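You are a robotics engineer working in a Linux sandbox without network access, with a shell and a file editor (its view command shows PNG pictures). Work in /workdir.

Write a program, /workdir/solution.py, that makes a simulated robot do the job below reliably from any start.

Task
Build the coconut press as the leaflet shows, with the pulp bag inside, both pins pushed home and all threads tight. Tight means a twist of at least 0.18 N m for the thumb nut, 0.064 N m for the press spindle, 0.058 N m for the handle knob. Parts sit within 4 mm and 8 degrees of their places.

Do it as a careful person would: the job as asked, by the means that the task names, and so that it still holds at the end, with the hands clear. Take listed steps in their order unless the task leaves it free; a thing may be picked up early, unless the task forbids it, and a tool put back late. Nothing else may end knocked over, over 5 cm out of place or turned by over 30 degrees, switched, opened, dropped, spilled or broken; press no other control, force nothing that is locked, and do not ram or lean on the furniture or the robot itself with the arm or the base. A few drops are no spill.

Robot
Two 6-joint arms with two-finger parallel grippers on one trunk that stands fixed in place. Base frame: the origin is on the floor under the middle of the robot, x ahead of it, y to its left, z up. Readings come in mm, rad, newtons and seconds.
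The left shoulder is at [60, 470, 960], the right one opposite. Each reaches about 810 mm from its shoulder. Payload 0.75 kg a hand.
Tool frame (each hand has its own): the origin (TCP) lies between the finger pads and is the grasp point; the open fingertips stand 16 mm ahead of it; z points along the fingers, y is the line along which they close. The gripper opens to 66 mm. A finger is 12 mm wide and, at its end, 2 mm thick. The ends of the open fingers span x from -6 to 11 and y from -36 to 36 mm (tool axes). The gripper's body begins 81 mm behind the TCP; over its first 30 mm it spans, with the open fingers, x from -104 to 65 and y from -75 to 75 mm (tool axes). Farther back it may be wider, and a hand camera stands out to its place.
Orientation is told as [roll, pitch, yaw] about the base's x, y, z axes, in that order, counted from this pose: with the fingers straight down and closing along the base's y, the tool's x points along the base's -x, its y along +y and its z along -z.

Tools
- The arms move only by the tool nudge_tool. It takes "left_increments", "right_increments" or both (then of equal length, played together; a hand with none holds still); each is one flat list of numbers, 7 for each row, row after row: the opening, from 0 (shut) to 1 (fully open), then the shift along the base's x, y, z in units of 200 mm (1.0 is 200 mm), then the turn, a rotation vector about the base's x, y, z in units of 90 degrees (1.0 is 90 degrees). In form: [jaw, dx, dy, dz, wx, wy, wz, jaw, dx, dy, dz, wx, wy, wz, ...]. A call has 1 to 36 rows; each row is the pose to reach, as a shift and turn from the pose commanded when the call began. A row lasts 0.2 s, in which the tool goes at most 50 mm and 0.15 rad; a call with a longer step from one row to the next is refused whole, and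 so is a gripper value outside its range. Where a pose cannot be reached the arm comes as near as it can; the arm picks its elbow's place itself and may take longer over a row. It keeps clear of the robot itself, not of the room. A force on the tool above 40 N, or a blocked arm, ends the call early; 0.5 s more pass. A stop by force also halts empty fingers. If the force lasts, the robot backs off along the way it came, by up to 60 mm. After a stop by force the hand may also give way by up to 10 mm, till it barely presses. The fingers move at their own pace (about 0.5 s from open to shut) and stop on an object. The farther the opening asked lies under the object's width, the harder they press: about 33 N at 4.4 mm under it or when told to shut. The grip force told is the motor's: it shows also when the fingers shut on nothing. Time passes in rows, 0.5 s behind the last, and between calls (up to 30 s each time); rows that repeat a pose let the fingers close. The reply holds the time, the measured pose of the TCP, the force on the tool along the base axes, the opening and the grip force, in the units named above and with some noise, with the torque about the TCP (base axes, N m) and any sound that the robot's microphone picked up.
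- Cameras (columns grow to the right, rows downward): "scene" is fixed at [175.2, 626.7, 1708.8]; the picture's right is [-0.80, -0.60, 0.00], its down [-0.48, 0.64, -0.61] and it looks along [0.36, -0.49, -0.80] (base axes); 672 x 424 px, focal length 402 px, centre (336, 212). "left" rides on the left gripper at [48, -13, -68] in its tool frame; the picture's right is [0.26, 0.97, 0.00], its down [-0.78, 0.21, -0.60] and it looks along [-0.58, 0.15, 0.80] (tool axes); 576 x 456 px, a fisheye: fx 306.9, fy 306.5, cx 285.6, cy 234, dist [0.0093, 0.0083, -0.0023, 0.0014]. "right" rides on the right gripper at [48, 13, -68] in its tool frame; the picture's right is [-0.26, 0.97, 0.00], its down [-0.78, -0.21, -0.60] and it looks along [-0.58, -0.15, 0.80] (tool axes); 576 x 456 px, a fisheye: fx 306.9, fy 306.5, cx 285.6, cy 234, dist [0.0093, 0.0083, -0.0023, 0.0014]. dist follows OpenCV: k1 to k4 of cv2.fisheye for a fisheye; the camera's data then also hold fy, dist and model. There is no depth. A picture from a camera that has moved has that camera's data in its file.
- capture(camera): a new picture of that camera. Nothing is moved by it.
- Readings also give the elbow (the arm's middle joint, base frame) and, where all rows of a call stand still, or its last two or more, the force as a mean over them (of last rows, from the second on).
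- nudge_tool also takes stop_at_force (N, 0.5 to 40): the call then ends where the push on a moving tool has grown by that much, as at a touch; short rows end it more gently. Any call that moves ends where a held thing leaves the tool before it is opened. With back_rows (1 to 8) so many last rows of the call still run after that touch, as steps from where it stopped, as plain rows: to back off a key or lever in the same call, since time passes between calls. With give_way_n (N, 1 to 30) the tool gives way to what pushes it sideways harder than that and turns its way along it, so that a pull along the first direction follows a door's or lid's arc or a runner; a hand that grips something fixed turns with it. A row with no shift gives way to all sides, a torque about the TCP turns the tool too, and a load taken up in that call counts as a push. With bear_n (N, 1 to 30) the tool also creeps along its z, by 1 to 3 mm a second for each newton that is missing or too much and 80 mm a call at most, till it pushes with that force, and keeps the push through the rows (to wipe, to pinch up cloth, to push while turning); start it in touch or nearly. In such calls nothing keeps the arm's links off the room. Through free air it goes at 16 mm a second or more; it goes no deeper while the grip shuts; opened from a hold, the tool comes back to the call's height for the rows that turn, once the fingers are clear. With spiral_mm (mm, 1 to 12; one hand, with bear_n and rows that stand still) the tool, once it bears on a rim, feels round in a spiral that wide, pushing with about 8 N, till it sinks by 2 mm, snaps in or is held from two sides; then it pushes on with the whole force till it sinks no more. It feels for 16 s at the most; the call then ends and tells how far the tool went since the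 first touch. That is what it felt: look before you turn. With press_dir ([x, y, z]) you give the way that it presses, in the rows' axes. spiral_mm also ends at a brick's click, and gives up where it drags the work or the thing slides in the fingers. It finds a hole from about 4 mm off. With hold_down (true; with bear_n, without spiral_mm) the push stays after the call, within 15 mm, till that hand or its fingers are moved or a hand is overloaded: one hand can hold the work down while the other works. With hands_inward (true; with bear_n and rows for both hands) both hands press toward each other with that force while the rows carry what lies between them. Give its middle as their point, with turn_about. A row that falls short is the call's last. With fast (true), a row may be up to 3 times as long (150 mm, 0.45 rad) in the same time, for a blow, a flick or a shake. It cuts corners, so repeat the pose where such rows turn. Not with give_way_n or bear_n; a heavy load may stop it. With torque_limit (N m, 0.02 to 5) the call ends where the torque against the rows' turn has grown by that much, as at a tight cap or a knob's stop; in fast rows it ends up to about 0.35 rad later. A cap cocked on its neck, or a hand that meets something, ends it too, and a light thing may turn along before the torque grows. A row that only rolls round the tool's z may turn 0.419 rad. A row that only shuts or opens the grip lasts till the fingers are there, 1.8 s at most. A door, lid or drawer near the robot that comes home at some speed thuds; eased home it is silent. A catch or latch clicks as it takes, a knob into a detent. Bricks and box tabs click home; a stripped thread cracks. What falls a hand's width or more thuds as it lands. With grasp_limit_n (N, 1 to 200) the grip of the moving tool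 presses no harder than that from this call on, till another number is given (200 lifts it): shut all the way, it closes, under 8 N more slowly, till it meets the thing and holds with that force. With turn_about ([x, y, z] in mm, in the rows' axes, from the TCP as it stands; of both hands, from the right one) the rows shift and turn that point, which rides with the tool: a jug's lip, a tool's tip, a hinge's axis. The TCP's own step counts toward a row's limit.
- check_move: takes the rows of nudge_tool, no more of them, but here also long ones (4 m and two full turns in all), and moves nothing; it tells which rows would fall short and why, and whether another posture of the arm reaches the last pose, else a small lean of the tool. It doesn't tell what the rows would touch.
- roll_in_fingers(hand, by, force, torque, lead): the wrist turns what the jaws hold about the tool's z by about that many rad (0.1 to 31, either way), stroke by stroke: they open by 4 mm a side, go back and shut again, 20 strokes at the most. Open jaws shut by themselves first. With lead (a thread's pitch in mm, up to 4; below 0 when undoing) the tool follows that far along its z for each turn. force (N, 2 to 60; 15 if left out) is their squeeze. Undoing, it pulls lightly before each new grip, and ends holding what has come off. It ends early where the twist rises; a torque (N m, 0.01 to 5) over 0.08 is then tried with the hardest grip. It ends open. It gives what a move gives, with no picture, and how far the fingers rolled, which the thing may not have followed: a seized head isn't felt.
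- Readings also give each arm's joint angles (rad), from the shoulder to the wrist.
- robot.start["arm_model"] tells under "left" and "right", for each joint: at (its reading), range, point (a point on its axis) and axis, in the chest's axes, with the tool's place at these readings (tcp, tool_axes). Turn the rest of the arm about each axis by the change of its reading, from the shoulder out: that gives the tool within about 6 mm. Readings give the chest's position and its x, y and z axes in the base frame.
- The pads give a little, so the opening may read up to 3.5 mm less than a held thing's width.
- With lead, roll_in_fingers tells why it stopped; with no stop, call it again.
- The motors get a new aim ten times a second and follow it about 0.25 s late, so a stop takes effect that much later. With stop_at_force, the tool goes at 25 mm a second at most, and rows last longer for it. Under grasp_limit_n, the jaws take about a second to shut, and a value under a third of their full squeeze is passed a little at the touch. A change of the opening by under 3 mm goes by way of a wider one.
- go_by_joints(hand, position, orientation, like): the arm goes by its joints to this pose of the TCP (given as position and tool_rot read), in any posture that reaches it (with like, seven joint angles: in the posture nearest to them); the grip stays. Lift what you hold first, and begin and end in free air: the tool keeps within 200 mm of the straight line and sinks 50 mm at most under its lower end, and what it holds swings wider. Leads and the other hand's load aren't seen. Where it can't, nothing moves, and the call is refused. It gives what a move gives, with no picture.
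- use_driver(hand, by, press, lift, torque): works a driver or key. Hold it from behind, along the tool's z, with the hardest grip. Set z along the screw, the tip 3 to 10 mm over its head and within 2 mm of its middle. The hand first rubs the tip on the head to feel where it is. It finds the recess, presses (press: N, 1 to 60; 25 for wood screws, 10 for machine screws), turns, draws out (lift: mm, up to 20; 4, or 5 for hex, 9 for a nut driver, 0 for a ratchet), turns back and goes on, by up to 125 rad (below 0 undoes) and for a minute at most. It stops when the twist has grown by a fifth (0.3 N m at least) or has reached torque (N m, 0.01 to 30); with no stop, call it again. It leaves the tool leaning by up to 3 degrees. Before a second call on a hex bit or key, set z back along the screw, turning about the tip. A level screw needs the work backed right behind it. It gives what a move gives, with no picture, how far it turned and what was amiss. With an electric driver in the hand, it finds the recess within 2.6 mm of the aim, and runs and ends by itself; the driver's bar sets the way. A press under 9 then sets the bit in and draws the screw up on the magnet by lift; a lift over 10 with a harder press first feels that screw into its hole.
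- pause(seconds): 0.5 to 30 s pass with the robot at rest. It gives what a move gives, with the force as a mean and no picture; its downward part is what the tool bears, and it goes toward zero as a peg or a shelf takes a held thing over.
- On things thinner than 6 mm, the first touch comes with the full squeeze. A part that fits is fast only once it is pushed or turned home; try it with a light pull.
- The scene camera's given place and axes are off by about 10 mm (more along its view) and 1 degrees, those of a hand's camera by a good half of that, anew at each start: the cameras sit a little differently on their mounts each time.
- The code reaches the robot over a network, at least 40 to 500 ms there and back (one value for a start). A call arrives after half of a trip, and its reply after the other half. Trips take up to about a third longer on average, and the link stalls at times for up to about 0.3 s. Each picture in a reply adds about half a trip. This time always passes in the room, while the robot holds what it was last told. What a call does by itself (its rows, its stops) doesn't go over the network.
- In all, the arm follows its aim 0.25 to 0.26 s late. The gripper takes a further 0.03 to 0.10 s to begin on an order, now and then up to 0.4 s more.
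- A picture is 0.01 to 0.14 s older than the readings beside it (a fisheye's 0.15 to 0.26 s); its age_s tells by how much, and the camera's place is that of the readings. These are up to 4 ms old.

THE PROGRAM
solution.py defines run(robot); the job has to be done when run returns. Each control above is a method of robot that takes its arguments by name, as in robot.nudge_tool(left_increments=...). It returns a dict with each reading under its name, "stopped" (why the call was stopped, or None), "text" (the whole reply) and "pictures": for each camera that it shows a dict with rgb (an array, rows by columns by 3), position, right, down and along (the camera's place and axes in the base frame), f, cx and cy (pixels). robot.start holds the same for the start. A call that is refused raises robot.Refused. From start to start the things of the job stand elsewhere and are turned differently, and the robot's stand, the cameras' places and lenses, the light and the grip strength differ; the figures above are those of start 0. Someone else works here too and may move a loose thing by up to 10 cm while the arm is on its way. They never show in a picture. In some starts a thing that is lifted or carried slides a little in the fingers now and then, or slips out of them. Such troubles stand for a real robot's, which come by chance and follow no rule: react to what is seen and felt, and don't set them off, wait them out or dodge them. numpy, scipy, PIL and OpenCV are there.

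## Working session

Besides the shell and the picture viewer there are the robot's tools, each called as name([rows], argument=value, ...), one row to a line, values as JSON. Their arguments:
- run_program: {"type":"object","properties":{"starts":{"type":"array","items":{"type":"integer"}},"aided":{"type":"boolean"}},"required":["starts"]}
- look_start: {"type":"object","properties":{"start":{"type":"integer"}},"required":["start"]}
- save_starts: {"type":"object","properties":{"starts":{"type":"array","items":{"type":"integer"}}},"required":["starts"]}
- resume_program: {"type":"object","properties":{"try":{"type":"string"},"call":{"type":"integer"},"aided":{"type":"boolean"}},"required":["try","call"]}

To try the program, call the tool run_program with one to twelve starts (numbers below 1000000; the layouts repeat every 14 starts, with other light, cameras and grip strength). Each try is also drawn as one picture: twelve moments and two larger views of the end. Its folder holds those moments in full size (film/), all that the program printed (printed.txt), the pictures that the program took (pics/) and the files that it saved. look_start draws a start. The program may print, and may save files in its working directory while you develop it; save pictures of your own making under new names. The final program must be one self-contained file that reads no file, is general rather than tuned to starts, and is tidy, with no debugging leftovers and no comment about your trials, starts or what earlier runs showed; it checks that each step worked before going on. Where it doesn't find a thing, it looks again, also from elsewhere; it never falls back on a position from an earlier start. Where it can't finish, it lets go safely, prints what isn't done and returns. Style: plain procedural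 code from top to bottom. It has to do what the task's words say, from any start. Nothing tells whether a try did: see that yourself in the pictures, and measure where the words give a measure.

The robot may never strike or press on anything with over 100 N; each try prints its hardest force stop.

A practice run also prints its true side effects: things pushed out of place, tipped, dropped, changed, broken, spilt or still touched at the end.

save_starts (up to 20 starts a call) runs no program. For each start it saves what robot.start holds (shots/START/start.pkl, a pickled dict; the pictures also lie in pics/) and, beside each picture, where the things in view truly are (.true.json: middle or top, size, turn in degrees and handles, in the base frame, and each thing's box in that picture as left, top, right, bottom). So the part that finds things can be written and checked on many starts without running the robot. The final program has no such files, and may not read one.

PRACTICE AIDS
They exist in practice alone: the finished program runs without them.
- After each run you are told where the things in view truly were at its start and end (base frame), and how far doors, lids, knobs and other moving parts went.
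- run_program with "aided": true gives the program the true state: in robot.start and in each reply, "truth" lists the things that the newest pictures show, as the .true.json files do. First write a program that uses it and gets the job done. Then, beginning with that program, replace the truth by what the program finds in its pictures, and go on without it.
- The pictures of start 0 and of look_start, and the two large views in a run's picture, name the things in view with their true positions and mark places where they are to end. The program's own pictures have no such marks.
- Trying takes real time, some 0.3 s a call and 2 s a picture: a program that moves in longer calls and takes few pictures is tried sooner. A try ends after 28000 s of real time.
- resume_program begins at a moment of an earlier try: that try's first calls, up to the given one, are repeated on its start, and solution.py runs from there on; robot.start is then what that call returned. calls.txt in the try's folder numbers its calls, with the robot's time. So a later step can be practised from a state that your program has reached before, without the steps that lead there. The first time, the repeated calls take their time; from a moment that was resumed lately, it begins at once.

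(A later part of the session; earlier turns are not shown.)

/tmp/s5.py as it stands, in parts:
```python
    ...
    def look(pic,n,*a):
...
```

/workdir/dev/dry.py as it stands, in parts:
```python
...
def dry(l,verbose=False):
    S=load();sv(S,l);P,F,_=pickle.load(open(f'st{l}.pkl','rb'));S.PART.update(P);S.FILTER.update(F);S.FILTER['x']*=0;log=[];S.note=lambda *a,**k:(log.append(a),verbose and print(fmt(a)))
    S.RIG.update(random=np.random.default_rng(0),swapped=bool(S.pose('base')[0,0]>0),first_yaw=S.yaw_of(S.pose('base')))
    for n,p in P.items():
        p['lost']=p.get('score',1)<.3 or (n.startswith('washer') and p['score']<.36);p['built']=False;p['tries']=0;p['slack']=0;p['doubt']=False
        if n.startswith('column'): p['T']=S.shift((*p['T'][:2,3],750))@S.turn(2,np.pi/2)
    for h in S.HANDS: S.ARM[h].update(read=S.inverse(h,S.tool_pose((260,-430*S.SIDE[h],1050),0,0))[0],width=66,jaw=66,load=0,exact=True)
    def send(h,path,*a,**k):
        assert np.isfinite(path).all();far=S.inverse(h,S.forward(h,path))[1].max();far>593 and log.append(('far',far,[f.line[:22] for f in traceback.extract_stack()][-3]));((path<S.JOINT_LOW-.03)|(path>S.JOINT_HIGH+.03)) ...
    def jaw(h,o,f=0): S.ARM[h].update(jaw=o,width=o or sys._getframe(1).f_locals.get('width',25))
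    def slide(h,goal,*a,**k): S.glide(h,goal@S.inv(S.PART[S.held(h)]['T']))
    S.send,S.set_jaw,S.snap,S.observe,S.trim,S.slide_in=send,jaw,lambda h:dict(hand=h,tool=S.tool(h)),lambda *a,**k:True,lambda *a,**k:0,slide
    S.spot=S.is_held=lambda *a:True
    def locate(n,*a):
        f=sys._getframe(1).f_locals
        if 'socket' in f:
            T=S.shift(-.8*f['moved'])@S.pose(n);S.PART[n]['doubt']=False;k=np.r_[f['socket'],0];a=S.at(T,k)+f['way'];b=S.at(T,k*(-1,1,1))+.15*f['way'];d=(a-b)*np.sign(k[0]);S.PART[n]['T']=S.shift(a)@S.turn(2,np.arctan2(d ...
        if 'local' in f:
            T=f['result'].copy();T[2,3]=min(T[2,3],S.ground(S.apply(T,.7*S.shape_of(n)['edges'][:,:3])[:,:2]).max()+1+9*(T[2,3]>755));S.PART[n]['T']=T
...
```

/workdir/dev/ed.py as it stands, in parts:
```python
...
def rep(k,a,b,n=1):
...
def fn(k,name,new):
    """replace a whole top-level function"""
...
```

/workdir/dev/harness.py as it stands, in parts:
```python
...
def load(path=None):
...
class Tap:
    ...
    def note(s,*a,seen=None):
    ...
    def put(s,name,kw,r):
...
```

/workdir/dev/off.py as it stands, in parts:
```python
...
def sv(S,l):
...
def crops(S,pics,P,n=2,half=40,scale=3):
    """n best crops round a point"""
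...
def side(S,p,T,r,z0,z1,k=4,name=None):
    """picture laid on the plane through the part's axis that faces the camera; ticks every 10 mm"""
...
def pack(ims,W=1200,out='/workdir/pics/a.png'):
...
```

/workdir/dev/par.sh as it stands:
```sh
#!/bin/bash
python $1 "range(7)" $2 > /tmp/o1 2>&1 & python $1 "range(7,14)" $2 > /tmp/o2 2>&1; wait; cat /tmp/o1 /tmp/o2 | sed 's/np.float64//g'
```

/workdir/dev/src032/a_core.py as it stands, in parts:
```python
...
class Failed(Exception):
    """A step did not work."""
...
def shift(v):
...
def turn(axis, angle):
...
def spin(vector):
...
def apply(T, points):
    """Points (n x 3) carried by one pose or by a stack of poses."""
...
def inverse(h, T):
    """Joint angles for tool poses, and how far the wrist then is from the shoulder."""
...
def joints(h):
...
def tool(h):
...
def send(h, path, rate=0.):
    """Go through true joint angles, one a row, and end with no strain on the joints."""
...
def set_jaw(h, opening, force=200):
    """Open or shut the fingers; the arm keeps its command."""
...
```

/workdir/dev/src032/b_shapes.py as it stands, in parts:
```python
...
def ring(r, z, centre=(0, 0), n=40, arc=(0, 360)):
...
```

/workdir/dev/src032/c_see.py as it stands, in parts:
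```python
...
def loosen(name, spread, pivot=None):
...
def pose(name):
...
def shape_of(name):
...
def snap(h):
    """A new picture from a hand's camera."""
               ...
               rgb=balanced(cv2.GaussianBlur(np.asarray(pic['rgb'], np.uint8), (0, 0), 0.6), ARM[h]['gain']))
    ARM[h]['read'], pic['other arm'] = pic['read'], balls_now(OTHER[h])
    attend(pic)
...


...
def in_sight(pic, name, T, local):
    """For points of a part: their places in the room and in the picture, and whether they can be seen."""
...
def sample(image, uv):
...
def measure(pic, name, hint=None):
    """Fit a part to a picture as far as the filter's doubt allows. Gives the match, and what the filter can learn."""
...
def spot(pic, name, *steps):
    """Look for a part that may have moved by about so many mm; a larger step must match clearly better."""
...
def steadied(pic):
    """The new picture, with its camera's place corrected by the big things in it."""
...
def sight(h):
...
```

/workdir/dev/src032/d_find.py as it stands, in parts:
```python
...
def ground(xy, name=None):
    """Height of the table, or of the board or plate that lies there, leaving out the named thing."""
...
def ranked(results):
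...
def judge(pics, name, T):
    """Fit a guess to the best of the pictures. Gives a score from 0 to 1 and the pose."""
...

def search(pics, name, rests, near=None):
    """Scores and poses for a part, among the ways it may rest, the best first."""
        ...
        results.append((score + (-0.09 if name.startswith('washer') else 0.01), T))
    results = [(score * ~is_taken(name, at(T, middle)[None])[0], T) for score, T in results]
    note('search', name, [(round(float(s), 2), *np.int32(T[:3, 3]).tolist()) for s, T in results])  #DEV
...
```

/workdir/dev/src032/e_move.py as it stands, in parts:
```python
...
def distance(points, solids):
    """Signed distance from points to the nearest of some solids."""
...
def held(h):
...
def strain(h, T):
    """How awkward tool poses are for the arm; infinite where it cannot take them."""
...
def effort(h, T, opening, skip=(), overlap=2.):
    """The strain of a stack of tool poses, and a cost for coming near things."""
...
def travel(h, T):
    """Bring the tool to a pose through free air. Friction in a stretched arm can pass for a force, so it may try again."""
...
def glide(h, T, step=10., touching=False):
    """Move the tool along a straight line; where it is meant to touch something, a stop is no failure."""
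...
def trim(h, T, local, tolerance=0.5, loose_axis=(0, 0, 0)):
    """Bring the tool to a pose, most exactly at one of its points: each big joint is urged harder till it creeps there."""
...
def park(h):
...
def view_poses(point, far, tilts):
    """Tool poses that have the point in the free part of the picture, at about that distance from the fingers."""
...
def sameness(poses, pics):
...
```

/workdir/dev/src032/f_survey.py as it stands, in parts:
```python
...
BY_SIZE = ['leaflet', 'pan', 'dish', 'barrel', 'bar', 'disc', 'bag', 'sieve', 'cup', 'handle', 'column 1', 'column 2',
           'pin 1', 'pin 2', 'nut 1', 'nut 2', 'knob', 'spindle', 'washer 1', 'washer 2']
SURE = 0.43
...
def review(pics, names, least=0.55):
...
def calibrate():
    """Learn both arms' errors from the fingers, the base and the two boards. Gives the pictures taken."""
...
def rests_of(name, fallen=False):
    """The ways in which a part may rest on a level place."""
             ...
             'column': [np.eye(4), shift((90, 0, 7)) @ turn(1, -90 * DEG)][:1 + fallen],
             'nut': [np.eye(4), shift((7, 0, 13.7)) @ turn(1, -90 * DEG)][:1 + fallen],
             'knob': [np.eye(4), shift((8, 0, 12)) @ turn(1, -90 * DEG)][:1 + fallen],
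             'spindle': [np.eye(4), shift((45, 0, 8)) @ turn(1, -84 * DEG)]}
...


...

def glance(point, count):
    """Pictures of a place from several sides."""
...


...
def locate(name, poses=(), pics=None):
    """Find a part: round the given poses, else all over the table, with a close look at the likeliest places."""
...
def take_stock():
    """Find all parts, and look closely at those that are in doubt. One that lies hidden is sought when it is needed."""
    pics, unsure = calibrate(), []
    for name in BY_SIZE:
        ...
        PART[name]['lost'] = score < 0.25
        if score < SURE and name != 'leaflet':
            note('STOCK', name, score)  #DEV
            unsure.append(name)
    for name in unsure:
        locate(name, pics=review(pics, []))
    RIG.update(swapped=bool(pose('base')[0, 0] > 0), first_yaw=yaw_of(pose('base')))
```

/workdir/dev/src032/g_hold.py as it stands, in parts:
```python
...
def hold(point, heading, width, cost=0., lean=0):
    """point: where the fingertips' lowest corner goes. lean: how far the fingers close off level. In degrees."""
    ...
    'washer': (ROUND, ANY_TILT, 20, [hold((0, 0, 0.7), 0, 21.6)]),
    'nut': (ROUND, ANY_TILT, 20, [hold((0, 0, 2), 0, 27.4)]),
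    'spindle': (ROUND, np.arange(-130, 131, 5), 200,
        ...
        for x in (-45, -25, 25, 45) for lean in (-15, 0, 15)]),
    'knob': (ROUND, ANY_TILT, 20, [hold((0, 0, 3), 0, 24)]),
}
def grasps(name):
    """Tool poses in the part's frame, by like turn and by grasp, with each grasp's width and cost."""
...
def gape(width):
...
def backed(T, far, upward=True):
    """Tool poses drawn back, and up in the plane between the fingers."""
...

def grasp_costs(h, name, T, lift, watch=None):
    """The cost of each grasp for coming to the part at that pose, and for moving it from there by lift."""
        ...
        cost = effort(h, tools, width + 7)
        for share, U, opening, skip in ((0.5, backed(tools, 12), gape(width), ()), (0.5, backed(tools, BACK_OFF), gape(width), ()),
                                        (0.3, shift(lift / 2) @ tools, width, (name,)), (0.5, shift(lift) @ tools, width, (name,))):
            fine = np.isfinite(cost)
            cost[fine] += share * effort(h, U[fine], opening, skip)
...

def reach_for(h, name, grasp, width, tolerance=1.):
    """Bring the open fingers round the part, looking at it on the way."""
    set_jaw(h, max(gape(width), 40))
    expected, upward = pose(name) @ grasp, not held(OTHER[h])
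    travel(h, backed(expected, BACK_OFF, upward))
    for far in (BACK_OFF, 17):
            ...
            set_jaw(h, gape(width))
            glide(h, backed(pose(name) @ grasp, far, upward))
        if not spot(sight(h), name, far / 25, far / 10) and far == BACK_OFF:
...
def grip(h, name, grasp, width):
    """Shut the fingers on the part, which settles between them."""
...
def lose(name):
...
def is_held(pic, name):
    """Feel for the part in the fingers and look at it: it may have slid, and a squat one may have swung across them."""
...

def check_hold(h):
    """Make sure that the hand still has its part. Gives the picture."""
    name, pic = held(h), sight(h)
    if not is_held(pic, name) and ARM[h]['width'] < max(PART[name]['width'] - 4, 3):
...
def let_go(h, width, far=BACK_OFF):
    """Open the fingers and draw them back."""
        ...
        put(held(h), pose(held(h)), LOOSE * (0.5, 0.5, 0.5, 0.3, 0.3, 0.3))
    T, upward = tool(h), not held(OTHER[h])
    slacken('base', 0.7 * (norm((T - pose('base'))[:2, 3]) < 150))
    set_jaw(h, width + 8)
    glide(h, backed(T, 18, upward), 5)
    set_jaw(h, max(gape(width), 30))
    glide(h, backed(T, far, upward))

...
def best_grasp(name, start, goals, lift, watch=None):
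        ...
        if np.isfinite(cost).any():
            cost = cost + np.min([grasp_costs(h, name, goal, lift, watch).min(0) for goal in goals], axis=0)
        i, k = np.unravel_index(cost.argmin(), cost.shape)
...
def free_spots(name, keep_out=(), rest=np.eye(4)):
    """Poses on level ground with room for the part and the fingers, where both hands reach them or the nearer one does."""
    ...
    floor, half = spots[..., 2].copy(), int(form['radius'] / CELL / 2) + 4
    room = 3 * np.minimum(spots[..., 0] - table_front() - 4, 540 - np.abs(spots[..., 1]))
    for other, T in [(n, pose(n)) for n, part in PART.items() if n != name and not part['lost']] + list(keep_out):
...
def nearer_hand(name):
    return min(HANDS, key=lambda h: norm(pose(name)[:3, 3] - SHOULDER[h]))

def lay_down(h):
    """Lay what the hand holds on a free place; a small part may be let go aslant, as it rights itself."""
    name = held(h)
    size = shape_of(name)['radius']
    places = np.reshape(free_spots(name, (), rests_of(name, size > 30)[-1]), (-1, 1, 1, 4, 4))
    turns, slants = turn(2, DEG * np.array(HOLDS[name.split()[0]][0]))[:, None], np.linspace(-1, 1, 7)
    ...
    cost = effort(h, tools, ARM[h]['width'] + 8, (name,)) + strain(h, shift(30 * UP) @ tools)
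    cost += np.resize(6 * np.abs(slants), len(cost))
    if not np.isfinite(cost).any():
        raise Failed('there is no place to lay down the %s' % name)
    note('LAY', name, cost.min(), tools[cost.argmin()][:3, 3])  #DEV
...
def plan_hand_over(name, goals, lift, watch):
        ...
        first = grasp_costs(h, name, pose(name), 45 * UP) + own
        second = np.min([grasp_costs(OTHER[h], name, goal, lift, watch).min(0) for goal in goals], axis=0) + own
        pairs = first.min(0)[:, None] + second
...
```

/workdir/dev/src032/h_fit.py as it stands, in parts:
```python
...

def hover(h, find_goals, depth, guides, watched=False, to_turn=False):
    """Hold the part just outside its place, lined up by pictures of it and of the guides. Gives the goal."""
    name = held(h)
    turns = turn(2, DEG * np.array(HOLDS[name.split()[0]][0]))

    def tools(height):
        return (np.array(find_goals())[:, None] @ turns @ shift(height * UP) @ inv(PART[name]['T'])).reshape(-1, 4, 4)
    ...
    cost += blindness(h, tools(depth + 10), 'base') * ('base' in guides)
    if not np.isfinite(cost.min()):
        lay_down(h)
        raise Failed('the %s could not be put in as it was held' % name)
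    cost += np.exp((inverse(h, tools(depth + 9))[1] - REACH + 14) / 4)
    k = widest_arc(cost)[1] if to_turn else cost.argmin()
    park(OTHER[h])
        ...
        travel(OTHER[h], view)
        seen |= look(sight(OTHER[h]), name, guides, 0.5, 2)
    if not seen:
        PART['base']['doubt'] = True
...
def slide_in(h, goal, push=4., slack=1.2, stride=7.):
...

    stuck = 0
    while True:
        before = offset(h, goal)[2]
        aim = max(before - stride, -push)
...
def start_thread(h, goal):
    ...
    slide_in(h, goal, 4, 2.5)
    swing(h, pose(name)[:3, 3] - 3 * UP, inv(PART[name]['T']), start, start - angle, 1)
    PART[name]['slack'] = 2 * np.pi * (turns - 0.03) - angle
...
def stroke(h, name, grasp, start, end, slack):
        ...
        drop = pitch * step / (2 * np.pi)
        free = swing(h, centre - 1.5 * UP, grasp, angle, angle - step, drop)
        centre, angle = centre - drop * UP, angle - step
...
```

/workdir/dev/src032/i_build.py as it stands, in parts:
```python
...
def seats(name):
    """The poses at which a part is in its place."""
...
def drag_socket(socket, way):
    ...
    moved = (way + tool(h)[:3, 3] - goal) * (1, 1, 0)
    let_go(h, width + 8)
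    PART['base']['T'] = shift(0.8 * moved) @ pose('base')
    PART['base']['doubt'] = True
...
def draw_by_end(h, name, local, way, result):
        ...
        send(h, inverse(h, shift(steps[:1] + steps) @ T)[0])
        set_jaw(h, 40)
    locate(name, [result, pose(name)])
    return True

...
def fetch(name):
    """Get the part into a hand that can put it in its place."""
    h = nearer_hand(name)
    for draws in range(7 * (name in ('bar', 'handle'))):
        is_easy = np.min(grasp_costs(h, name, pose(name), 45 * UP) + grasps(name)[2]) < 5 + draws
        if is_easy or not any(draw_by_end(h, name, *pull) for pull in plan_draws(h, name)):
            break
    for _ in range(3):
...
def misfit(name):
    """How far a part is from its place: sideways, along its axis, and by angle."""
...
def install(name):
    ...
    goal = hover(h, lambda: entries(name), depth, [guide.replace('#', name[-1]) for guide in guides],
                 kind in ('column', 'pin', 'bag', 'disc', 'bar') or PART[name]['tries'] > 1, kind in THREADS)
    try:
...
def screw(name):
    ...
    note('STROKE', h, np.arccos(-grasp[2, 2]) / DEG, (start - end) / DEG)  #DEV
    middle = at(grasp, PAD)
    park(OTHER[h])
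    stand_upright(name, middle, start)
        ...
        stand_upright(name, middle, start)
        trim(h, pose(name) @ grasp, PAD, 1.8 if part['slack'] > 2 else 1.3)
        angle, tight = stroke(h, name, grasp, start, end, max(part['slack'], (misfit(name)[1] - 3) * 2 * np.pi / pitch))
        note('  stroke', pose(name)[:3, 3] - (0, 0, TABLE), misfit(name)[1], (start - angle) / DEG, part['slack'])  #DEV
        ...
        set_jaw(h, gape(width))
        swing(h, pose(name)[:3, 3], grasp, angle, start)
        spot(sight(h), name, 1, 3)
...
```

```bash
cd /workdir/dev; grep -h "DRAG" /workdir/runs/032_start*/log.txt | cut -c1-120; ./L 032_50 900 935 | cut -c1-110; echo; ./L 032_53 1900 1925 | cut -c1-110; awk '$1==900||$1==935' /workdir/runs/032_start50/log.txt | cut -c1-30 | head -4
```

```text
87 203 DRAG [492.7  20.9] [440.6  10.7] -178.75 172.25
88 184 DRAG [612.2  28.7] [476.6   0.7] -13.16 4.84
97 228 DRAG [521.   39.4] [404.   29.4] -90.73 -90.73
87 163 DRAG [499.1  62.4] [434.4  10.3] 3.85 3.85
87 161 DRAG [460.4 -21.3] [374.1 -35. ] -90.18 -90.18
87 176 DRAG [521.  -38.5] [390.6 -56.6] 0.65 0.65
900 trim [-2.5 -1.6 -1.3] [0. -0. -0.]
901 trim [-2.8 -1.3 -3.2] [0. -0. 0.]
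902 trim [-2.6 -1.5 -1.9] [0. -0. 0.]
903 trim [-1.8 -1.2 -0.1] [-0. -0. 0.]
905 step 1.57 -0.05 [-0.2 0.5 1.8] 0.13 26.20
905 stroke [524.1 -47.9 188.5] 5.61 90.00 24.68
908 saw base 0.64 chi 0 [-0.1 0.2 0.1] [0. 0. -0.]
908 saw base 0.75 chi 0 [-0. 0.6 0.] [0. 0. 0.]
908 saw bar 0.91 chi 0 [0.1 -0.2 -0.] [0. 0. 0.]
908 saw nut 1 0.86 chi 0 [-0.4 -0.2 0.2] [-0.1 -0.4 -0.]
908 trim [-0.8 1.8 -2.] [0. -0. -0.]
909 trim [-0.9 -0.8 -3.6] [0. -0. 0.]
910 trim [-1. -0.4 -2.4] [0. -0. -0.]
911 trim [-0.9 -0.8 -3.2] [0. -0. -0.]
912 trim [0. -0.2 0.4] [0. -0. -0.]
914 step 1.57 -0.02 [-0.5 0.7 0.5] 0.04 27.40
914 stroke [523.8 -47.7 188.4] 5.47 90.00 23.11
917 saw base 0.72 chi 0 [0.1 0.1 0.] [0. -0. -0.]
917 saw base 0.72 chi 0 [0.1 0.3 0.] [0. 0. 0.]
917 saw base 0.74 chi 0 [0.2 0.6 -0.] [0. 0. -0.]
917 saw bar 0.93 chi 0 [0.1 -0.1 -0.1] [0. 0. 0.]
917 saw nut 1 0.85 chi 0 [0.3 -0.2 0.1] [-0.1 -0.2 -0.]
917 trim [-0. 0.9 -1.6] [0. -0. -0.]
918 trim [-0.9 -1.3 -6.2] [0. -0. -0.]
919 trim [-1.8 -2.1 -3.5] [-0. -0. 0.]
920 trim [-2.4 -1.4 -3.1] [0. -0. -0.]
921 trim [-3. -1.3 -3.] [0. -0. -0.]
922 trim [-1.9 -1.5 -2.] [-0. -0. 0.]
923 trim [-0.7 -0. 1.4] [0. 0. 0.]
925 step 1.57 -0.03 [-0.9 0.1 -0.6] -0.09 26.20
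925 stroke [524.1 -47.8 188.2] 5.27 90.00 21.54
928 saw base 0.63 chi 0 [-0.1 -0.1 -0.1] [-0. 0. 0.]
928 saw base 0.69 chi 0 [-0.2 -0.6 -0.1] [-0. 0. 0.]
928 saw base 0.53 chi 0 [0.6 -1.5 -0.] [-0. -0. -0.4]
928 saw bar 0.91 chi 0 [-0. -0. 0.1] [0. -0. -0.]
928 saw nut 1 0.82 chi 0 [0. -0.4 0.1] [-0.1 -0.3 -0.]
928 trim [-0.1 1.3 -4.1] [0. 0. -0.]
929 trim [-0.6 -0.2 -3.1] [0. -0. -0.]
930 trim [-1.8 -0.7 -4.6] [0. -0. 0.]
931 trim [-1.8 -1.2 -5.1] [0. -0. -0.]
932 trim [-1.4 -1.2 -2.9] [0. -0. -0.]
933 trim [-0.9 -1. -2.9] [0. -0. -0.]
934 trim [-1.4 -1. -3.2] [0. -0. -0.]
935 trim [-1. -1. -2.4] [-0. -0. 0.]

1900 trim [-1.2 0.7 -1.9] [-0. -0. 0.]
1901 trim [-1.4 1. -1.9] [-0. -0. 0.]
1902 trim [-1. 1.1 -2.] [0. -0. 0.]
1904 step 2.09 -0.08 [-1.3 -0.9 2.7] 0.03 22.80
1904 stroke [478. 45. 232.2] 4.59 120.00 28.87
1907 saw bar 0.90 chi 0 [0. -0. -0.] [0. -0. 0.]
1907 saw knob 0.83 chi 0 [0. -0.1 0.] [0.4 -0.4 0.1]
1907 trim [-0.3 -0.5 -2.7] [0. 0. 0.]
1908 trim [-1.1 -1.3 -1.4] [0. 0. 0.]
1909 trim [0.1 -0.5 -2.3] [-0. -0. 0.]
1910 trim [-0.5 -1. -1.3] [-0. -0. 0.]
1912 step 2.09 -0.00 [-1.5 -0.4 2.5] 0.02 23.20
1912 stroke [478. 44.8 231.9] 4.26 120.00 26.78
1915 saw bar 0.93 chi 0 [0.1 -0.1 -0.] [-0. -0. 0.]
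1915 saw knob 0.80 chi 0 [-0.1 -0. 0.2] [0.2 -0.4 0.]
1915 trim [-0.1 -1. -4.5] [0. -0. 0.]
1916 trim [-0.5 -0.4 -2.7] [-0. -0. 0.]
1917 trim [-0.1 0.5 -5.2] [0. -0. 0.]
1918 trim [-1.2 2.8 1.6] [-0. -0. 0.]
1919 trim [-1.8 4. 0.9] [-0. -0. 0.]
1920 trim [-1.2 3.1 2.] [-0. -0. -0.]
1921 trim [-1.1 1.2 -0.7] [-0. 0. -0.]
1923 step 2.09 -0.03 [-1.1 -0.9 3.4] -0.16 22.80
1923 stroke [477.8 44.7 231.7] 4.05 120.00 24.68
900 2124   trim [-2.5 -1.6 -1.
935 2196   trim [-1.  -1.  -2.
```

```bash
cd /workdir/dev; python - <<'E'
from ed import *
rep('d',"""    results = [(score * ~is_taken""","""    if name.split()[0] in ('washer', 'nut', 'knob'):
        results += [judge(pics, name, U) for _, T in ranked(results)[:2] for U in leaning(at(T, middle), middle)]
    results = [(score * ~is_taken""")
rep('d',"""def search(pics""",'''def leaning(point, top):
    """Poses of a small round part that leans on the edge of a board, if one runs under the point."""
    ways = ring(1, 0, n=12)[:, :3]
    uphill = (ground((point + 15 * ways)[:, :2]) - TABLE) @ ways
    return [shift((*point[:2], TABLE + 12 * np.sin(angle) + top[2] * np.cos(angle)))
            @ spin(angle * np.cross(uphill, UP) / norm(uphill)) @ shift(-top) for angle in (0.4, 0.7) if norm(uphill) > 1]


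def search(pics''')
rep('f',"""'knob': [np.eye(4), shift((8, 0, 12)) @ turn(1, -90 * DEG)][:1 + fallen],""","""'knob': [np.eye(4), shift((8, 0, 12)) @ turn(1, -90 * DEG)],""")
rep('f',"""'nut': [np.eye(4), shift((7, 0, 13.7)) @ turn(1, -90 * DEG)][:1 + fallen],""","""'nut': [np.eye(4), shift((7, 0, 13.7)) @ turn(1, -90 * DEG)],""")
E
cat > t5.py <<'E'
from off import *
S=load()
for l in eval(sys.argv[1]):
    pics,truth=sv(S,l);P,F,_=pickle.load(open(f'st{l}.pkl','rb'));S.PART.update(P);S.FILTER.update(F);S.note=lambda *a,**k:0
    for p in pics: p['other arm']=(np.zeros((1,1,3)),np.ones(1))
    N=['nut 1','nut 2','knob','washer 1','washer 2'];out=[]
    for n in N: S.PART[n]['lost']=True
    for n in N:
        r=S.search(pics,n,S.rests_of(n));sc,T=r[0];S.put(n,T,S.LOOSE);S.PART[n]['lost']=sc<.25
        f=S.shape_of(n);H=f['solids'][:,6].max();D=2*f['solids'][0,4];c=S.at(T,(0,0,H/2))
        t=min([t for t in truth if n.split()[0] in t['name'].split()],key=lambda t:S.norm(c-t['centre']),default=None)
        tilt=lambda T:np.degrees(np.arccos(min(T[2,2],1)))
        alt=[(s,U) for s,U in r if S.norm(S.at(U,(0,0,H/2))-c)<10 and abs(U[:3,2]@T[:3,2])<.95][:1]
        s='%s %d@%d'%(n[0],100*sc,tilt(T))+''.join('(%d@%d)'%(100*s,tilt(U)) for s,U in alt)
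        if t and S.norm(c-t['centre'])<20: s+=' d%.0f z%d'%(S.norm(c-t['centre']),t['centre'][2])
        out.append(s)
    print(l,' | '.join(out))
E
time bash par.sh t5.py
```

```text
0 n 68@1(54@78) | n 61@0(48@97) d8 z747 | k 68@87(45@0) | w 88@3 d7 z753 | w 66@4 d6 z743
1 n 83@1(51@78) | n 67@4(36@91) d6 z747 | k 77@35(72@17) | w 74@0 d5 z753 | w 64@50(40@25) d5 z750
2 n 67@1(19@116) d3 z747 | n 67@6(28@93) d3 z747 | k 72@7(54@95) | w 37@7 | w 32@11(28@29)
3 n 85@1(42@83) | n 81@1(45@68) | k 64@1(49@98) | w 72@3 d10 z753 | w 69@10 d11 z753
4 n 71@1(36@89) | n 61@1(36@79) | k 68@1(47@91) | w 82@4 d4 z753 | w 59@2 d4 z743
5 n 63@3(45@81) | n 54@4(16@103) | k 65@3(59@18) | w 67@5 d10 z753 | w 50@6(49@20) d7 z753
6 n 67@1(22@111) | n 56@1(40@80) | k 66@95(61@22) | w 56@2 d2 z743 | w 52@1 d2 z743
7 n 73@1(48@87) | n 71@2(18@106) | k 68@3(51@94) | w 59@2 d5 z743 | w 52@2 d5 z743
8 n 85@0(47@84) d3 z747 | n 83@17(53@86) | k 69@4(46@92) | w 85@6 d3 z753 | w 83@2 d4 z753
9 n 80@1(50@77) d6 z747 | n 73@1(43@96) | k 66@5(47@92) | w 88@2 d9 z753 | w 71@2 d9 z753
10 n 80@22(42@96) | n 76@0(45@72) | k 68@6(46@81) | w 78@3 d6 z753 | w 75@1 d6 z753
11 n 71@7(20@117) | n 68@1(38@97) d9 z757 | k 76@33(69@17) | w 72@2 d9 z753 | w 62@1 d7 z743
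12 n 77@2(43@77) d3 z757 | n 72@2(55@118) d1 z747 | k 68@5(54@92) | w 64@2 d2 z743 | w 63@3 d2 z743
13 n 80@0(44@80) d4 z757 | n 62@0(37@90) d3 z747 | k 72@0(54@93) | w 72@3 d5 z743 | w 26@15
real	1m18.045s
user	2m27.358s
sys	0m6.693s
```

```bash
cd /workdir/dev; cat > t6.py <<'E'
from off import *
S=load();ims=[]
for l in (0,6,1,11):
    pics,truth=sv(S,l);P,F,_=pickle.load(open(f'st{l}.pkl','rb'));S.PART.update(P);S.FILTER.update(F);S.note=lambda *a,**k:0
    for p in pics: p['other arm']=(np.zeros((1,1,3)),np.ones(1))
    r=S.search(pics,'knob',S.rests_of('knob'));T=r[0][1];print(l,[(int(100*s),np.int32(S.at(U,(0,0,8))).tolist(),U[:3,2].round(1).tolist()) for s,U in r[:5]],S.pose('rack')[:2,3].round())
    ims+=crops(S,pics,S.at(T,(0,0,8)),6,24,4)
pack(ims,6*192)
E
python t6.py
```

```text
0 [(68, [491, -102, 753], [0.0, 1.0, 0.0]), (45, [490, -102, 747], [-0.0, -0.0, 1.0]), (41, [438, -259, 768], [0.0, -1.0, 0.1]), (36, [440, -276, 761], [0.2, 1.0, -0.0]), (36, [440, -317, 763], [0.1, -1.0, 0.2])] [ 563. -260.]
6 [(66, [566, -468, 753], [0.0, 1.0, -0.1]), (61, [566, -466, 752], [-0.1, -0.4, 0.9]), (58, [566, -464, 753], [-0.1, -0.5, 0.9]), (48, [554, -463, 755], [1.0, 0.0, 0.1]), (44, [566, -462, 754], [-0.3, -0.6, 0.7])] [ 455. -311.]
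1 [(77, [450, -114, 755], [0.0, 0.6, 0.8]), (74, [450, -114, 755], [0.0, 0.6, 0.8]), (72, [451, -114, 753], [-0.1, 0.3, 1.0]), (53, [450, -115, 756], [-0.1, -0.9, 0.4]), (41, [389, -280, 758], [-0.0, 1.0, -0.1])] [ 510. -265.]
11 [(76, [393, -312, 753], [-0.5, 0.1, 0.8]), (76, [393, -312, 753], [-0.5, 0.1, 0.8]), (75, [393, -312, 753], [-0.6, 0.1, 0.8]), (74, [393, -312, 753], [-0.5, 0.1, 0.8]), (69, [394, -312, 752], [-0.3, -0.1, 1.0])] [ 566. -261.]
```

View /workdir/pics/a.png

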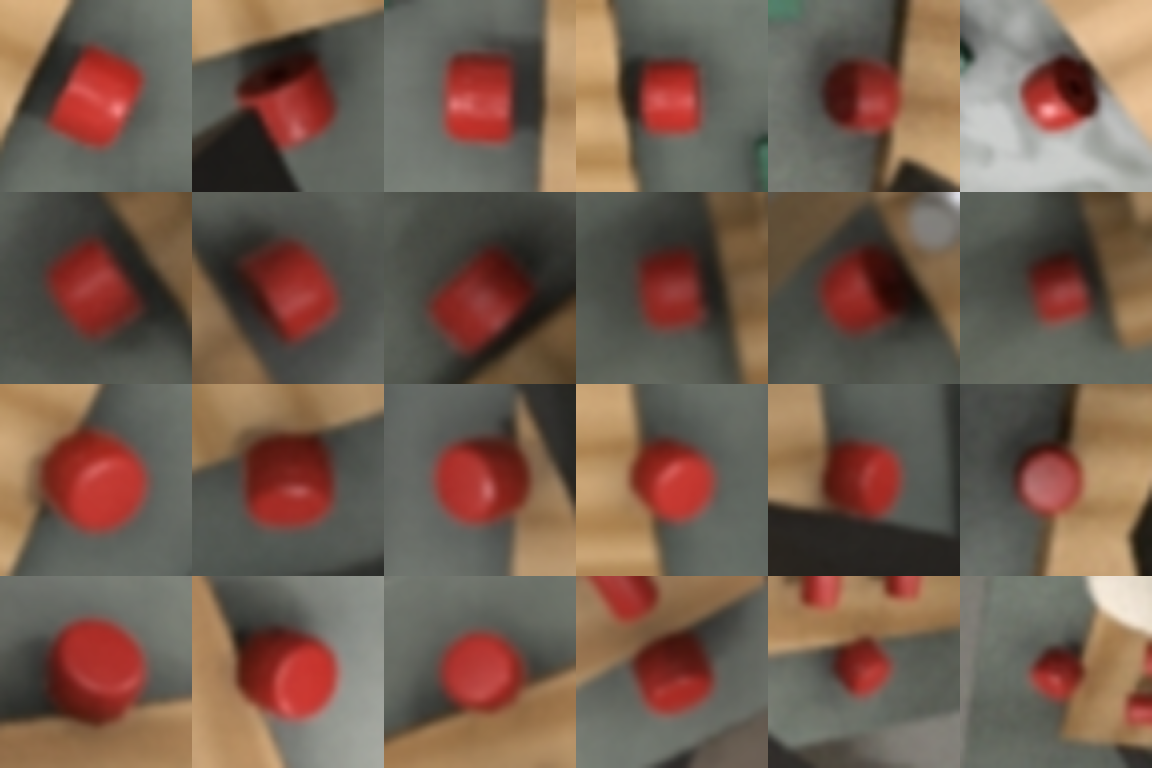

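```bash
cd /workdir/dev; python - <<'E'
from ed import *
# 1 lay down
rep('g',"""    return min(HANDS, key=lambda h: norm(pose(name)[:3, 3] - SHOULDER[h]))""","""    return PART[name]['holder'] or min(HANDS, key=lambda h: norm(pose(name)[:3, 3] - SHOULDER[h]))""")
rep('g',"540 - np.abs(spots[..., 1]))","570 - np.abs(spots[..., 1] + 30))")
rep('g',"""    places = np.reshape(free_spots(name, (), rests_of(name, size > 30)[-1]), (-1, 1, 1, 4, 4))""",
"""    rest = rests_of(name, True)[-(size > 30)]
    places = np.reshape(free_spots(name, (), rest) + [PART[name]['origin']], (-1, 1, 1, 4, 4))""".replace("-(size > 30)","-1 if size > 30 else 0"))
rep('g',"""    cost += np.resize(6 * np.abs(slants), len(cost))
""","""    cost += np.resize(6 * np.abs(slants), len(cost))
    cost[-len(cost) // len(places):] += 25
""")
rep('g','''"""Lay what the hand holds on a free place; a small part may be let go aslant, as it rights itself."""''','''"""Lay what the hand holds on a free place, else where it came from; a small part may be let go aslant."""''')
# 2 lean grasps, 3 approach
rep('g','''def grasp_costs(h''','''def approach(h, T, far):
    """Poses on the way to a grasp: straight along the fingers in the air, steeply down where the arm cannot go back."""
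    steep = np.isinf(strain(h, backed(T, BACK_OFF)))[..., None]
    return backed(T, far, 0 if held(OTHER[h]) else 1 + 7 * steep)


def grasp_costs(h''')
rep('g',"""        for share, U, opening, skip in ((0.5, backed(tools, 12), gape(width), ()), (0.5, backed(tools, BACK_OFF), gape(width), ()),
                                        (0.3, shift(lift / 2) @ tools, width, (name,)), (0.5, shift(lift) @ tools, width, (name,))):
""","""        coming = [(0.5, approach(h, tools, far), gape(width), ()) for far in (12, BACK_OFF)]
        going = [(share, shift(part_way * lift) @ tools, width, (name,)) for share, part_way in ((0.3, 0.5), (0.5, 1))]
        for share, U, opening, skip in coming + going:
""")
rep('g','''def reach_for(h''','''def goal_costs(h, name, goals, lift, watch):
    """The cost of each grasp at the best of the goals. A part gripped aslant may roll flat between the pads."""
    places = np.array([place for place, _, _ in HOLDS[name.split()[0]][3]])
    level = np.argmin(norm(places[:, None] - places, axis=(2, 3)) + 1000 * np.abs(places[:, 2, 1]), axis=1)
    costs = np.min([grasp_costs(h, name, goal, lift, watch).min(0) for goal in goals], axis=0).reshape(len(places), -1)
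    return np.maximum(costs, costs[level]).ravel()


def reach_for(h''')
rep('g',"""    expected, upward = pose(name) @ grasp, not held(OTHER[h])
    travel(h, backed(expected, BACK_OFF, upward))""","""    expected = pose(name) @ grasp
    travel(h, approach(h, expected, BACK_OFF))""")
rep('g',"glide(h, backed(pose(name) @ grasp, far, upward))","glide(h, approach(h, pose(name) @ grasp, far))")
rep('g',"T, upward = tool(h), not held(OTHER[h])","T = tool(h)")
rep('g',"glide(h, backed(T, 18, upward), 5)","glide(h, approach(h, T, 18), 5)")
rep('g',"glide(h, backed(T, far, upward))","glide(h, approach(h, T, far))")
rep('g',"cost = cost + np.min([grasp_costs(h, name, goal, lift, watch).min(0) for goal in goals], axis=0)","cost = cost + goal_costs(h, name, goals, lift, watch)")
rep('g',"second = np.min([grasp_costs(OTHER[h], name, goal, lift, watch).min(0) for goal in goals], axis=0) + own","second = goal_costs(OTHER[h], name, goals, lift, watch) + own")
rep('h',"""    if not np.isfinite(cost.min()):
        lay_down(h)
        raise Failed('the %s could not be put in as it was held' % name)
    cost += np.exp((inverse(h, tools(depth + 9))[1] - REACH + 14) / 4)
""","""    spare = REACH - inverse(h, tools(depth + 9))[1]
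    needed = 9 if name in ('bar', 'handle') and guides and PART[name]['tries'] < 3 else 0
    if not np.any(np.isfinite(cost) & (spare > needed)):
        lay_down(h)
        raise Failed('the %s could not be put in as it was held' % name)
    cost += np.exp((14 - spare) / 4)
""")
# 5 pins
fn('g','pick','''
def jog_boards(point, mm):
    """The boards are light: work at that point may shift them by about so much."""
    for name in ('rack', 'board'):
        loosen(name, mm * FLAT * (distance(apply(inv(pose(name)), point[None]), shape_of(name)['solids']) < 60))


def pick(h, name, grasp, width):
    """Take a part and lift it clear; a pin is shaken first, as its slot may cling to it."""
    park(OTHER[h])
    reach_for(h, name, grasp, width)
    PART[name]['origin'] = pose(name)
    grip(h, name, grasp, width)
    T, (aside, along, _) = tool(h), misfit(name) if PART[name]['tries'] else (np.inf,) * 3
    way = seats(name)[0][:3, 2] * max(FITS[name.split()[0]][0] + 18 - along, 15) if aside < 8 else 43 * UP
    jog_boards(T[:3, 3], 2.5 if name.split()[0] in ('column', 'pin', 'bar', 'handle') else 0.3)
    if name.startswith('pin') and aside > 8:
        shaft, shares = at(pose(name), 20 * UP), np.linspace(0, 1, 13)
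        glide(h, shift(9 * UP) @ T, 4, True)
        shake = shift(shaft + np.outer(9 + 3 * shares, UP)) @ turn(2, 0.08 * np.sin(2 * np.pi * shares)) @ shift(-shaft) @ T
        send(h, np.vstack([joints(h), inverse(h, shake[np.isfinite(strain(h, shake))])[0]]))
    for far in np.linspace(0, norm(way), 4 if name.startswith('column') or aside < 8 else 2)[1:]:
        glide(h, shift(far * way / norm(way)) @ T, 6, True)
    if not is_held(sight(h), name) and (name != 'bag' or ARM[h]['width'] < 6):
        glide(h, shift(5 * way / norm(way)) @ T, 6, True)
        lose(name)
''')
rep('i',"""        set_jaw(h, 40)
    locate(name, [result, pose(name)])""","""        set_jaw(h, 40)
        jog_boards(pose(name)[:3, 3], 9)
    locate(name, [result, pose(name)])""")
rep('i',"""    let_go(h, width + 8)
""","""    let_go(h, width + 8)
""")
# 6 screwing
fn('h','swing','''
def swing(h, centre, grasp, start, end, drift):
    """Carry the tool from one angle to another round an upright axis that drifts from centre. Tells whether it got there."""
    shares = np.linspace(0, 1, int(abs(end - start) / 0.14) + 2)[1:]
    poses = shift(centre + np.outer(shares, drift)) @ turn(2, start + (end - start) * shares) @ grasp
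    return send(h, inverse(h, poses)[0])
''')
rep('h',"start, start - angle, 1)","start, start - angle, -UP)")
rep('h',"angle, angle - step, drop)","angle, angle - step, -drop * UP)")
rep('i',"    middle = at(grasp, PAD)\n","    middle, drift = at(grasp, PAD), np.zeros(3)\n")
rep('i',"""        trim(h, pose(name) @ grasp, PAD, 1.8 if part['slack'] > 2 else 1.3)
""","""        drift = np.clip(drift + 0.4 * (at(pose(name), middle) - at(tool(h), PAD)), (-2, -2, -3), 2)
        trim(h, pose(name) @ grasp, PAD, 2.1 if part['slack'] > 2 else 1.4, 0.8 * UP)
""")
rep('i',"swing(h, pose(name)[:3, 3], grasp, angle, start)","swing(h, pose(name)[:3, 3], grasp, angle, start, drift)")
# look_at with a side
fn('e','look_at','''
def look_at(point, far, hands=HANDS, unlike=(), side=np.zeros(3)):
    """A picture of the point from an easy pose that differs from those of the given pictures, or lies to one side."""
    poses = view_poses(point, far, (0, 15, 30, 45))
    eyes = at(poses, (48, 0, -68)) - point
    costs = np.array([effort(h, poses, ARM[h]['width']) + effort(h, shift((0, 0, -15)) @ poses, FULL_OPEN) for h in hands])
    costs += sameness(poses, unlike) + 2 * (1 + poses[:, 2, 2]) - 7 * eyes @ side / norm(eyes, axis=1)
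    k, best = np.unravel_index(costs.argmin(), costs.shape)
    if not np.isfinite(costs.min()):
        raise Failed('no camera can be brought there')
    park(OTHER[hands[k]])
    travel(hands[k], poses[best])
    return snap(hands[k])
''')
rep('g',"""    'knob': (ROUND, ANY_TILT, 20, [hold((0, 0, 3), 0, 24)]),""","""    'knob': (ROUND, np.arange(-100, 101, 5), 20, [hold((0, 0, 3), 0, 24)]),""")
rep('g',"""    'nut': (ROUND, ANY_TILT, 20,""","""    'nut': (ROUND, np.arange(-90, 91, 5), 20,""")
rep('i',"""    h = nearer_hand(name)
    for draws""","""    h = nearer_hand(name)
    if HOLDS[name.split()[0]][0] is ROUND:
        alike = pose(name) @ turn(2, np.arange(0, 15, 5) * DEG)
        PART[name]['T'] = min(alike, key=lambda T: max(np.min(grasp_costs(h, name, T, 45 * UP) + grasps(name)[2]), 3))
    for draws""")
E
grep -n "let_go(" ../src/*.py | grep -v "def " | cut -c1-110; ./L 032_65 88 175 'drag|STOP|DRAG' | cut -c1-130 | head -50
```

```text
../src/g_hold.py:126:        let_go(h, width)
../src/g_hold.py:261:    let_go(h, ARM[h]['width'] + 1)
../src/g_hold.py:309:    let_go(h, first_width)
../src/i_build.py:46:    let_go(h, ARM[h]['width'] + 1)
../src/i_build.py:106:    let_go(h, width + 8)
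../src/i_build.py:332:    let_go(h, ARM[h]['width'] + 1)
../src/i_build.py:362:    let_go(h, width)
141 drag [-42.9 -34.5 0.]
142 drag [-26.7 -17.8 -0.7]
143 drag [-12.6 -7.7 -1.7]
144 drag [-10.1 -6.1 -1.6]
145 drag [-9.2 -5.2 -2.]
167 drag [-26.6 -50.6 0.7]
168 STOPPED stopped in row 11 (left hand): the force on the tool passed its limit at 40 N (the readings are from after the stop); 
169 drag [-28. -44.6 1.4]
170 STOPPED stopped in row 10 (left hand): the force on the tool passed its limit at 40 N (the readings are from after the stop); 
171 drag [-28.5 -41.7 1.1]
172 STOPPED stopped in row 11 (left hand): the force on the tool passed its limit at 40 N (the readings are from after the stop); 
173 drag [-29.4 -41.1 0.8]
174 STOPPED stopped in row 11 (left hand): the force on the tool passed its limit at 40 N (the readings are from after the stop); 
175 drag [-30. -39.6 0.5]
```

```bash
cd /workdir/dev; python tx.py 032_65:166:171 | cut -c1-220; ./L 032_65 176 300 'drag|LOCATE base' | cut -c1-100; python mv.py 032 | grep -A6 "65" | head -20 | cut -c1-260
```

```text
166 nudge_ l 8 p [552.2  87.7 788.8] F [-10.6  11.1  -0.8] w 42.9
167 nudge_ l 2 p [552.1  87.1 789. ] F [-4.5  4.   0. ] w 30.0
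168 nudge_ l 16 p [553.5  80.9 787.2] F [ 13.2 -16.    2.5] w 30.8 stopped in row 11 (left hand): the force on the tool passed its limit at 40 N (the readings are from after the stop); the commanded pose is now the measu
169 go_by_ l 0 p [553.3  81.  787.3] F [ 0.6 -0.6  0. ] w 30.8
170 nudge_ l 16 p [553.9  77.8 786.6] F [ 16.2 -17.9   1. ] w 31.2 stopped in row 10 (left hand): the force on the tool passed its limit at 40 N (the readings are from after the stop); the commanded pose is now the measu
171 go_by_ l 0 p [553.7  78.  786.7] F [ 0.9 -1.6 -0.1] w 31.2
192 LOCATE base 0.69 [467.3 40.6 741.2] 1.00
199 drag [-27.2 -42.6 0.7]
201 drag [-28.4 -39.8 0.9]
203 drag [-29.1 -39. 0.2]
205 drag [-30.3 -38.2 -0.2]
207 drag [-11.9 -13.5 -1.4]
224 LOCATE base 0.71 [447.6 13.6 740.8] 1.00
65 
68 121(drag):nut[-261 -27 10] t0 683(disc):bag[ 4 -5 0] t0
69 306(pin):bag[-2 -3 0] t0 536(dish):barrel[ 2 97 0] t0
```

```bash
cd /workdir/dev; python - <<'E'
from ed import *
fn('g','is_held','''
def has_swung(pic, name):
    """Whether a squat part has swung between the pads; its hold is then corrected. Its own hand sees only a full swing."""
    h = PART[name]['holder']
    if name.split()[0] not in ('nut', 'knob'):
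        return False
    if pic['hand'] == h:
        poses = shift((4, 0, 12)) @ turn(1, (-np.pi / 2, np.pi / 2)) @ shift(-7.5 * UP)
        spread, margin, least = LOOSE, 0.08, 0.78
    else:
        poses = shift(PAD) @ turn(1, np.array([-66, -44, -22, 22, 44, 66]) * DEG) @ shift(-PAD) @ PART[name]['T']
        spread, margin, least = np.array([2, 1.5, 2, 0.02, 0.12, 0.02]), 0.2, 0.66
    root = np.kron(np.eye(2), tool(h)[:3, :3]) * spread
    near = [T for T in poses if T[:3, 2] @ PART[name]['T'][:3, 2] > -0.3]
    match, _, T = ranked([fit([pic], name, tool(h) @ T, root @ root.T)[::-1] for T in near])[0]
    if match < max(measure(pic, name)[0] + margin, least):
        return False
    note('SWIVEL', name, match)  #DEV
    put(name, inv(tool(h)) @ T, LOOSE / 3, h)
    return True


def is_held(pic, name):
    """Feel for the part in the fingers and look at it: it may have slid or swung."""
    if ARM[pic['hand']]['width'] < PART[name]['width'] - 4:
        return False
    has_swung(pic, name)
    return spot(pic, name, 1.5, 4) or spot(pic, name, 7)
''')
rep('h',"""        seen |= look(sight(OTHER[h]), name, guides, 0.5, 2)
""","""        pic = sight(OTHER[h])
        has_swung(pic, name)
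        seen |= look(pic, name, guides, 0.5, 2)
    check_swing(h, before)
""")
rep('h',"""    turns = turn(2, DEG * np.array(HOLDS[name.split()[0]][0]))

    def tools""","""    before, turns = PART[name]['T'], turn(2, DEG * np.array(HOLDS[name.split()[0]][0]))

    def tools""")
rep('h','''def hover(h''','''def check_swing(h, before):
    """A plan for a held part is void once that has swung far from the hold that it had before."""
    if PART[held(h)]['T'][:3, 2] @ before[:3, 2] < np.cos(14 * DEG):
        raise Failed('the %s swung in the fingers' % held(h))


def hover(h''')
rep('h',"""    stuck = 0
    while True:
        before = offset""","""    stuck, first_hold = 0, PART[held(h)]['T']
    while True:
        before = offset""")
rep('h',"""                check_hold(h)
""","""                check_hold(h)
                check_swing(h, first_hold)
""")
rep('i',"kind in ('column', 'pin', 'bag', 'disc', 'bar') or","kind in ('column', 'pin', 'bag', 'disc', 'bar', 'knob') or")
rep('f','''def glance(''','''def find_knob_hole():
    """Look closely at both ends of a knob that lies on its side: the one with the hole has a spot in its middle."""
    def spottedness(T):
        rings = [[in_sight(pic, 'knob', T, ring(r, -0.3, n=16)[:, :3])[1:] for r in (1.3, 6.5)] for pic in pics]
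        return max(np.ptp([np.median(np.log(sample(pic['rgb'], uv)[:, 0] + 8.)) for uv, _ in pair]) * pair[0][1].all()
                   for pic, pair in zip(pics, rings))

    pics = []
    for way in (1, -1):
        pics.append(steadied(look_at(at(pose('knob'), 8 * UP), 60, side=way * pose('knob')[:3, 2])))
        spot(pics[-1], 'knob', 1, 4)
    ends = [pose('knob'), pose('knob') @ shift(16 * UP) @ turn(0, np.pi)]
    note('KNOB HOLE', *map(spottedness, ends), ends[0][:3, 2])  #DEV
    PART['knob']['T'] = max(ends, key=spottedness)


def glance(''')
rep('i',"""    h = nearer_hand(name)
    if HOLDS""","""    h = nearer_hand(name)
    if name == 'knob' and pose(name)[2, 2] < 0.5:
        find_knob_hole()
    if HOLDS""")
rep('f',"""        if score < SURE and name != 'leaflet':""","""        if (score < SURE and name != 'leaflet') or (name.split()[0] in ('nut', 'knob') and T[2, 2] < 0.97):""")
rep('f',"""        locate(name, pics=review(pics, []))""","""        locate(name, [pose(name)] * (unsure[name] > SURE), review(pics, []))""")
rep('f',"pics, unsure = calibrate(), []","pics, unsure = calibrate(), {}")
rep('f',"unsure.append(name)","unsure[name] = score")
E
sed -i 's/S.spot=S.is_held=lambda \*a:True/S.spot=S.is_held=lambda *a:True;S.has_swung=S.find_knob_hole=lambda *a:False/' dry.py
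bash par.sh t4.py; python - <<'E'
import pickle,numpy as np,sys
sys.path.insert(0,'.')
from off import *
S=load()
P,F,L=pickle.load(open('st6.pkl','rb'));T=P['knob']['T'];print(T[:3,2])
if T[1,2]>.8: P['knob']['T']=T@S.shift(16*S.UP)@S.turn(0,np.pi);pickle.dump((P,F,L),open('st6.pkl','wb'))
E
bash D; cat harness.py | grep -n "def guarded" -A12 | cut -c1-220
```

```text
0 nut68(!388) 44
1 pan67(!21) nut83(!515) 56
2 was37(!227) was32(!164) 57
3 61
4 bar45 48
5 pan65(!19) cup45 spi43 46
6 bar41 51
7 bar46 cup45 46
8 nut83(!211) spi44 56
9 pan68(!28) nut73(!419) 52
10 pan60(!20) 52
11 pan62(!26) nut71(!106) 52
12 45
13 was26(!250) 50
[ 0.   1.  -0.1]
0 [490  16]6>7 x2['bag', 'washer 2', 'knob'] colu1:h6 cup:h8 DDDbar:p7 wash1:p7 nut1:c9p6/l40,75/l0,300/l35,120/l40,120 25
1 [417   2]-90>-88 x3['cup', 'bag', 'nut 1', 'knob'] colu1:h5^594travel(OTHER[h], view) DDbar:p8/l0,300/r0,300/l35,105/l35,105 38
2 [409   8]-87>-89 x3['bag'] colu2:h5 wash2:p9/r0,300 nut2:p6/l0,300/l30,105/l35,105 21
3 [406  14]-89>-90 x3['nut 2'] colu2:h5 pin2:h6 Dbar:p4/r0,300/l0,300/l40,135/l30,105 23
4 [439 -17]94>93 x3[] (spindle)pin1:p2 pin2:h11 bar:p6/r0,300/l0,300/r20,135/r30,135 24
5 [367   2]-91>-90 x3['cup', 'nut 1']/l0,300/r0,300/l30,135 Dhand:p4/l35,135^593travel(h, approach(h,  26
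6 [388 -35]-3>-5 x2['washer 1', 'spindle']/r35,90/l0,300/r25,135/r30,135 35
7 [415   2]-90>-88 x3['sieve'] colu1:h6 bar:p6 wash1:p7/l0,300/r0,300/l30,105/l35,105 22
8 [440  11]-178>173 x2['sieve'] pin1:h7 DDDbar:p5/r40,90/r0,300/r35,135 hand:p7/r35,120 30
9 [432  15]3>0 x2['nut 1', 'knob'] colu1:h6 Dbar:p5/l35,90/l0,300/l25,150^595travel(h, approach(h, /l25,135 21
10 [410  10]-91>-89 x3['sieve', 'bag', 'nut 2'] colu1:h6 DDbar:p6/l0,300/r0,300/l35,120/l35,105 29
11 [480   7]-12>0 x3[] colu1:h8 cup:h8 pan:c4p2 DDbar:p6 wash1:p6/l45,75/l0,300/l35,120/l40,120 24
12 [372 -35]-89>-90 x3['disc']/r0,300/l0,300 spin:p10/r20,165^594travel(h, approach(h, /r20,135 23
13 [390 -56]0>0 x3['sieve', 'nut 2'] cup:c4p2 Dbar:p4/r40,120/r0,300/r25,165^593travel(h, approach(h, /r20,135 38
84:def guarded(f):
85-    def run(robot):
86-        try: f(robot)
87-        except (Exception,Capped) as e: print(short(e))
88-    return run
89-
90-def go(robot,upto='knob',frm=None):
91-    """the steps of run(), with checkpoints"""
92-    frm=whence(robot);S,tap=begin(robot,*(frm or ()));S.RIG['check']=tap.checkpoint
93-    for p in S.PART.values(): p.setdefault('tries',0)
94-    if os.path.exists('/workdir/dev/hook.py'): exec(open('/workdir/dev/hook.py').read(),S.__dict__)
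95-    if not frm: S.persist(S.take_stock)
96-    if not S.RIG.get('drawn'): tap.checkpoint('drag');S.persist(S.draw_base_near);S.RIG['drawn']=1
```

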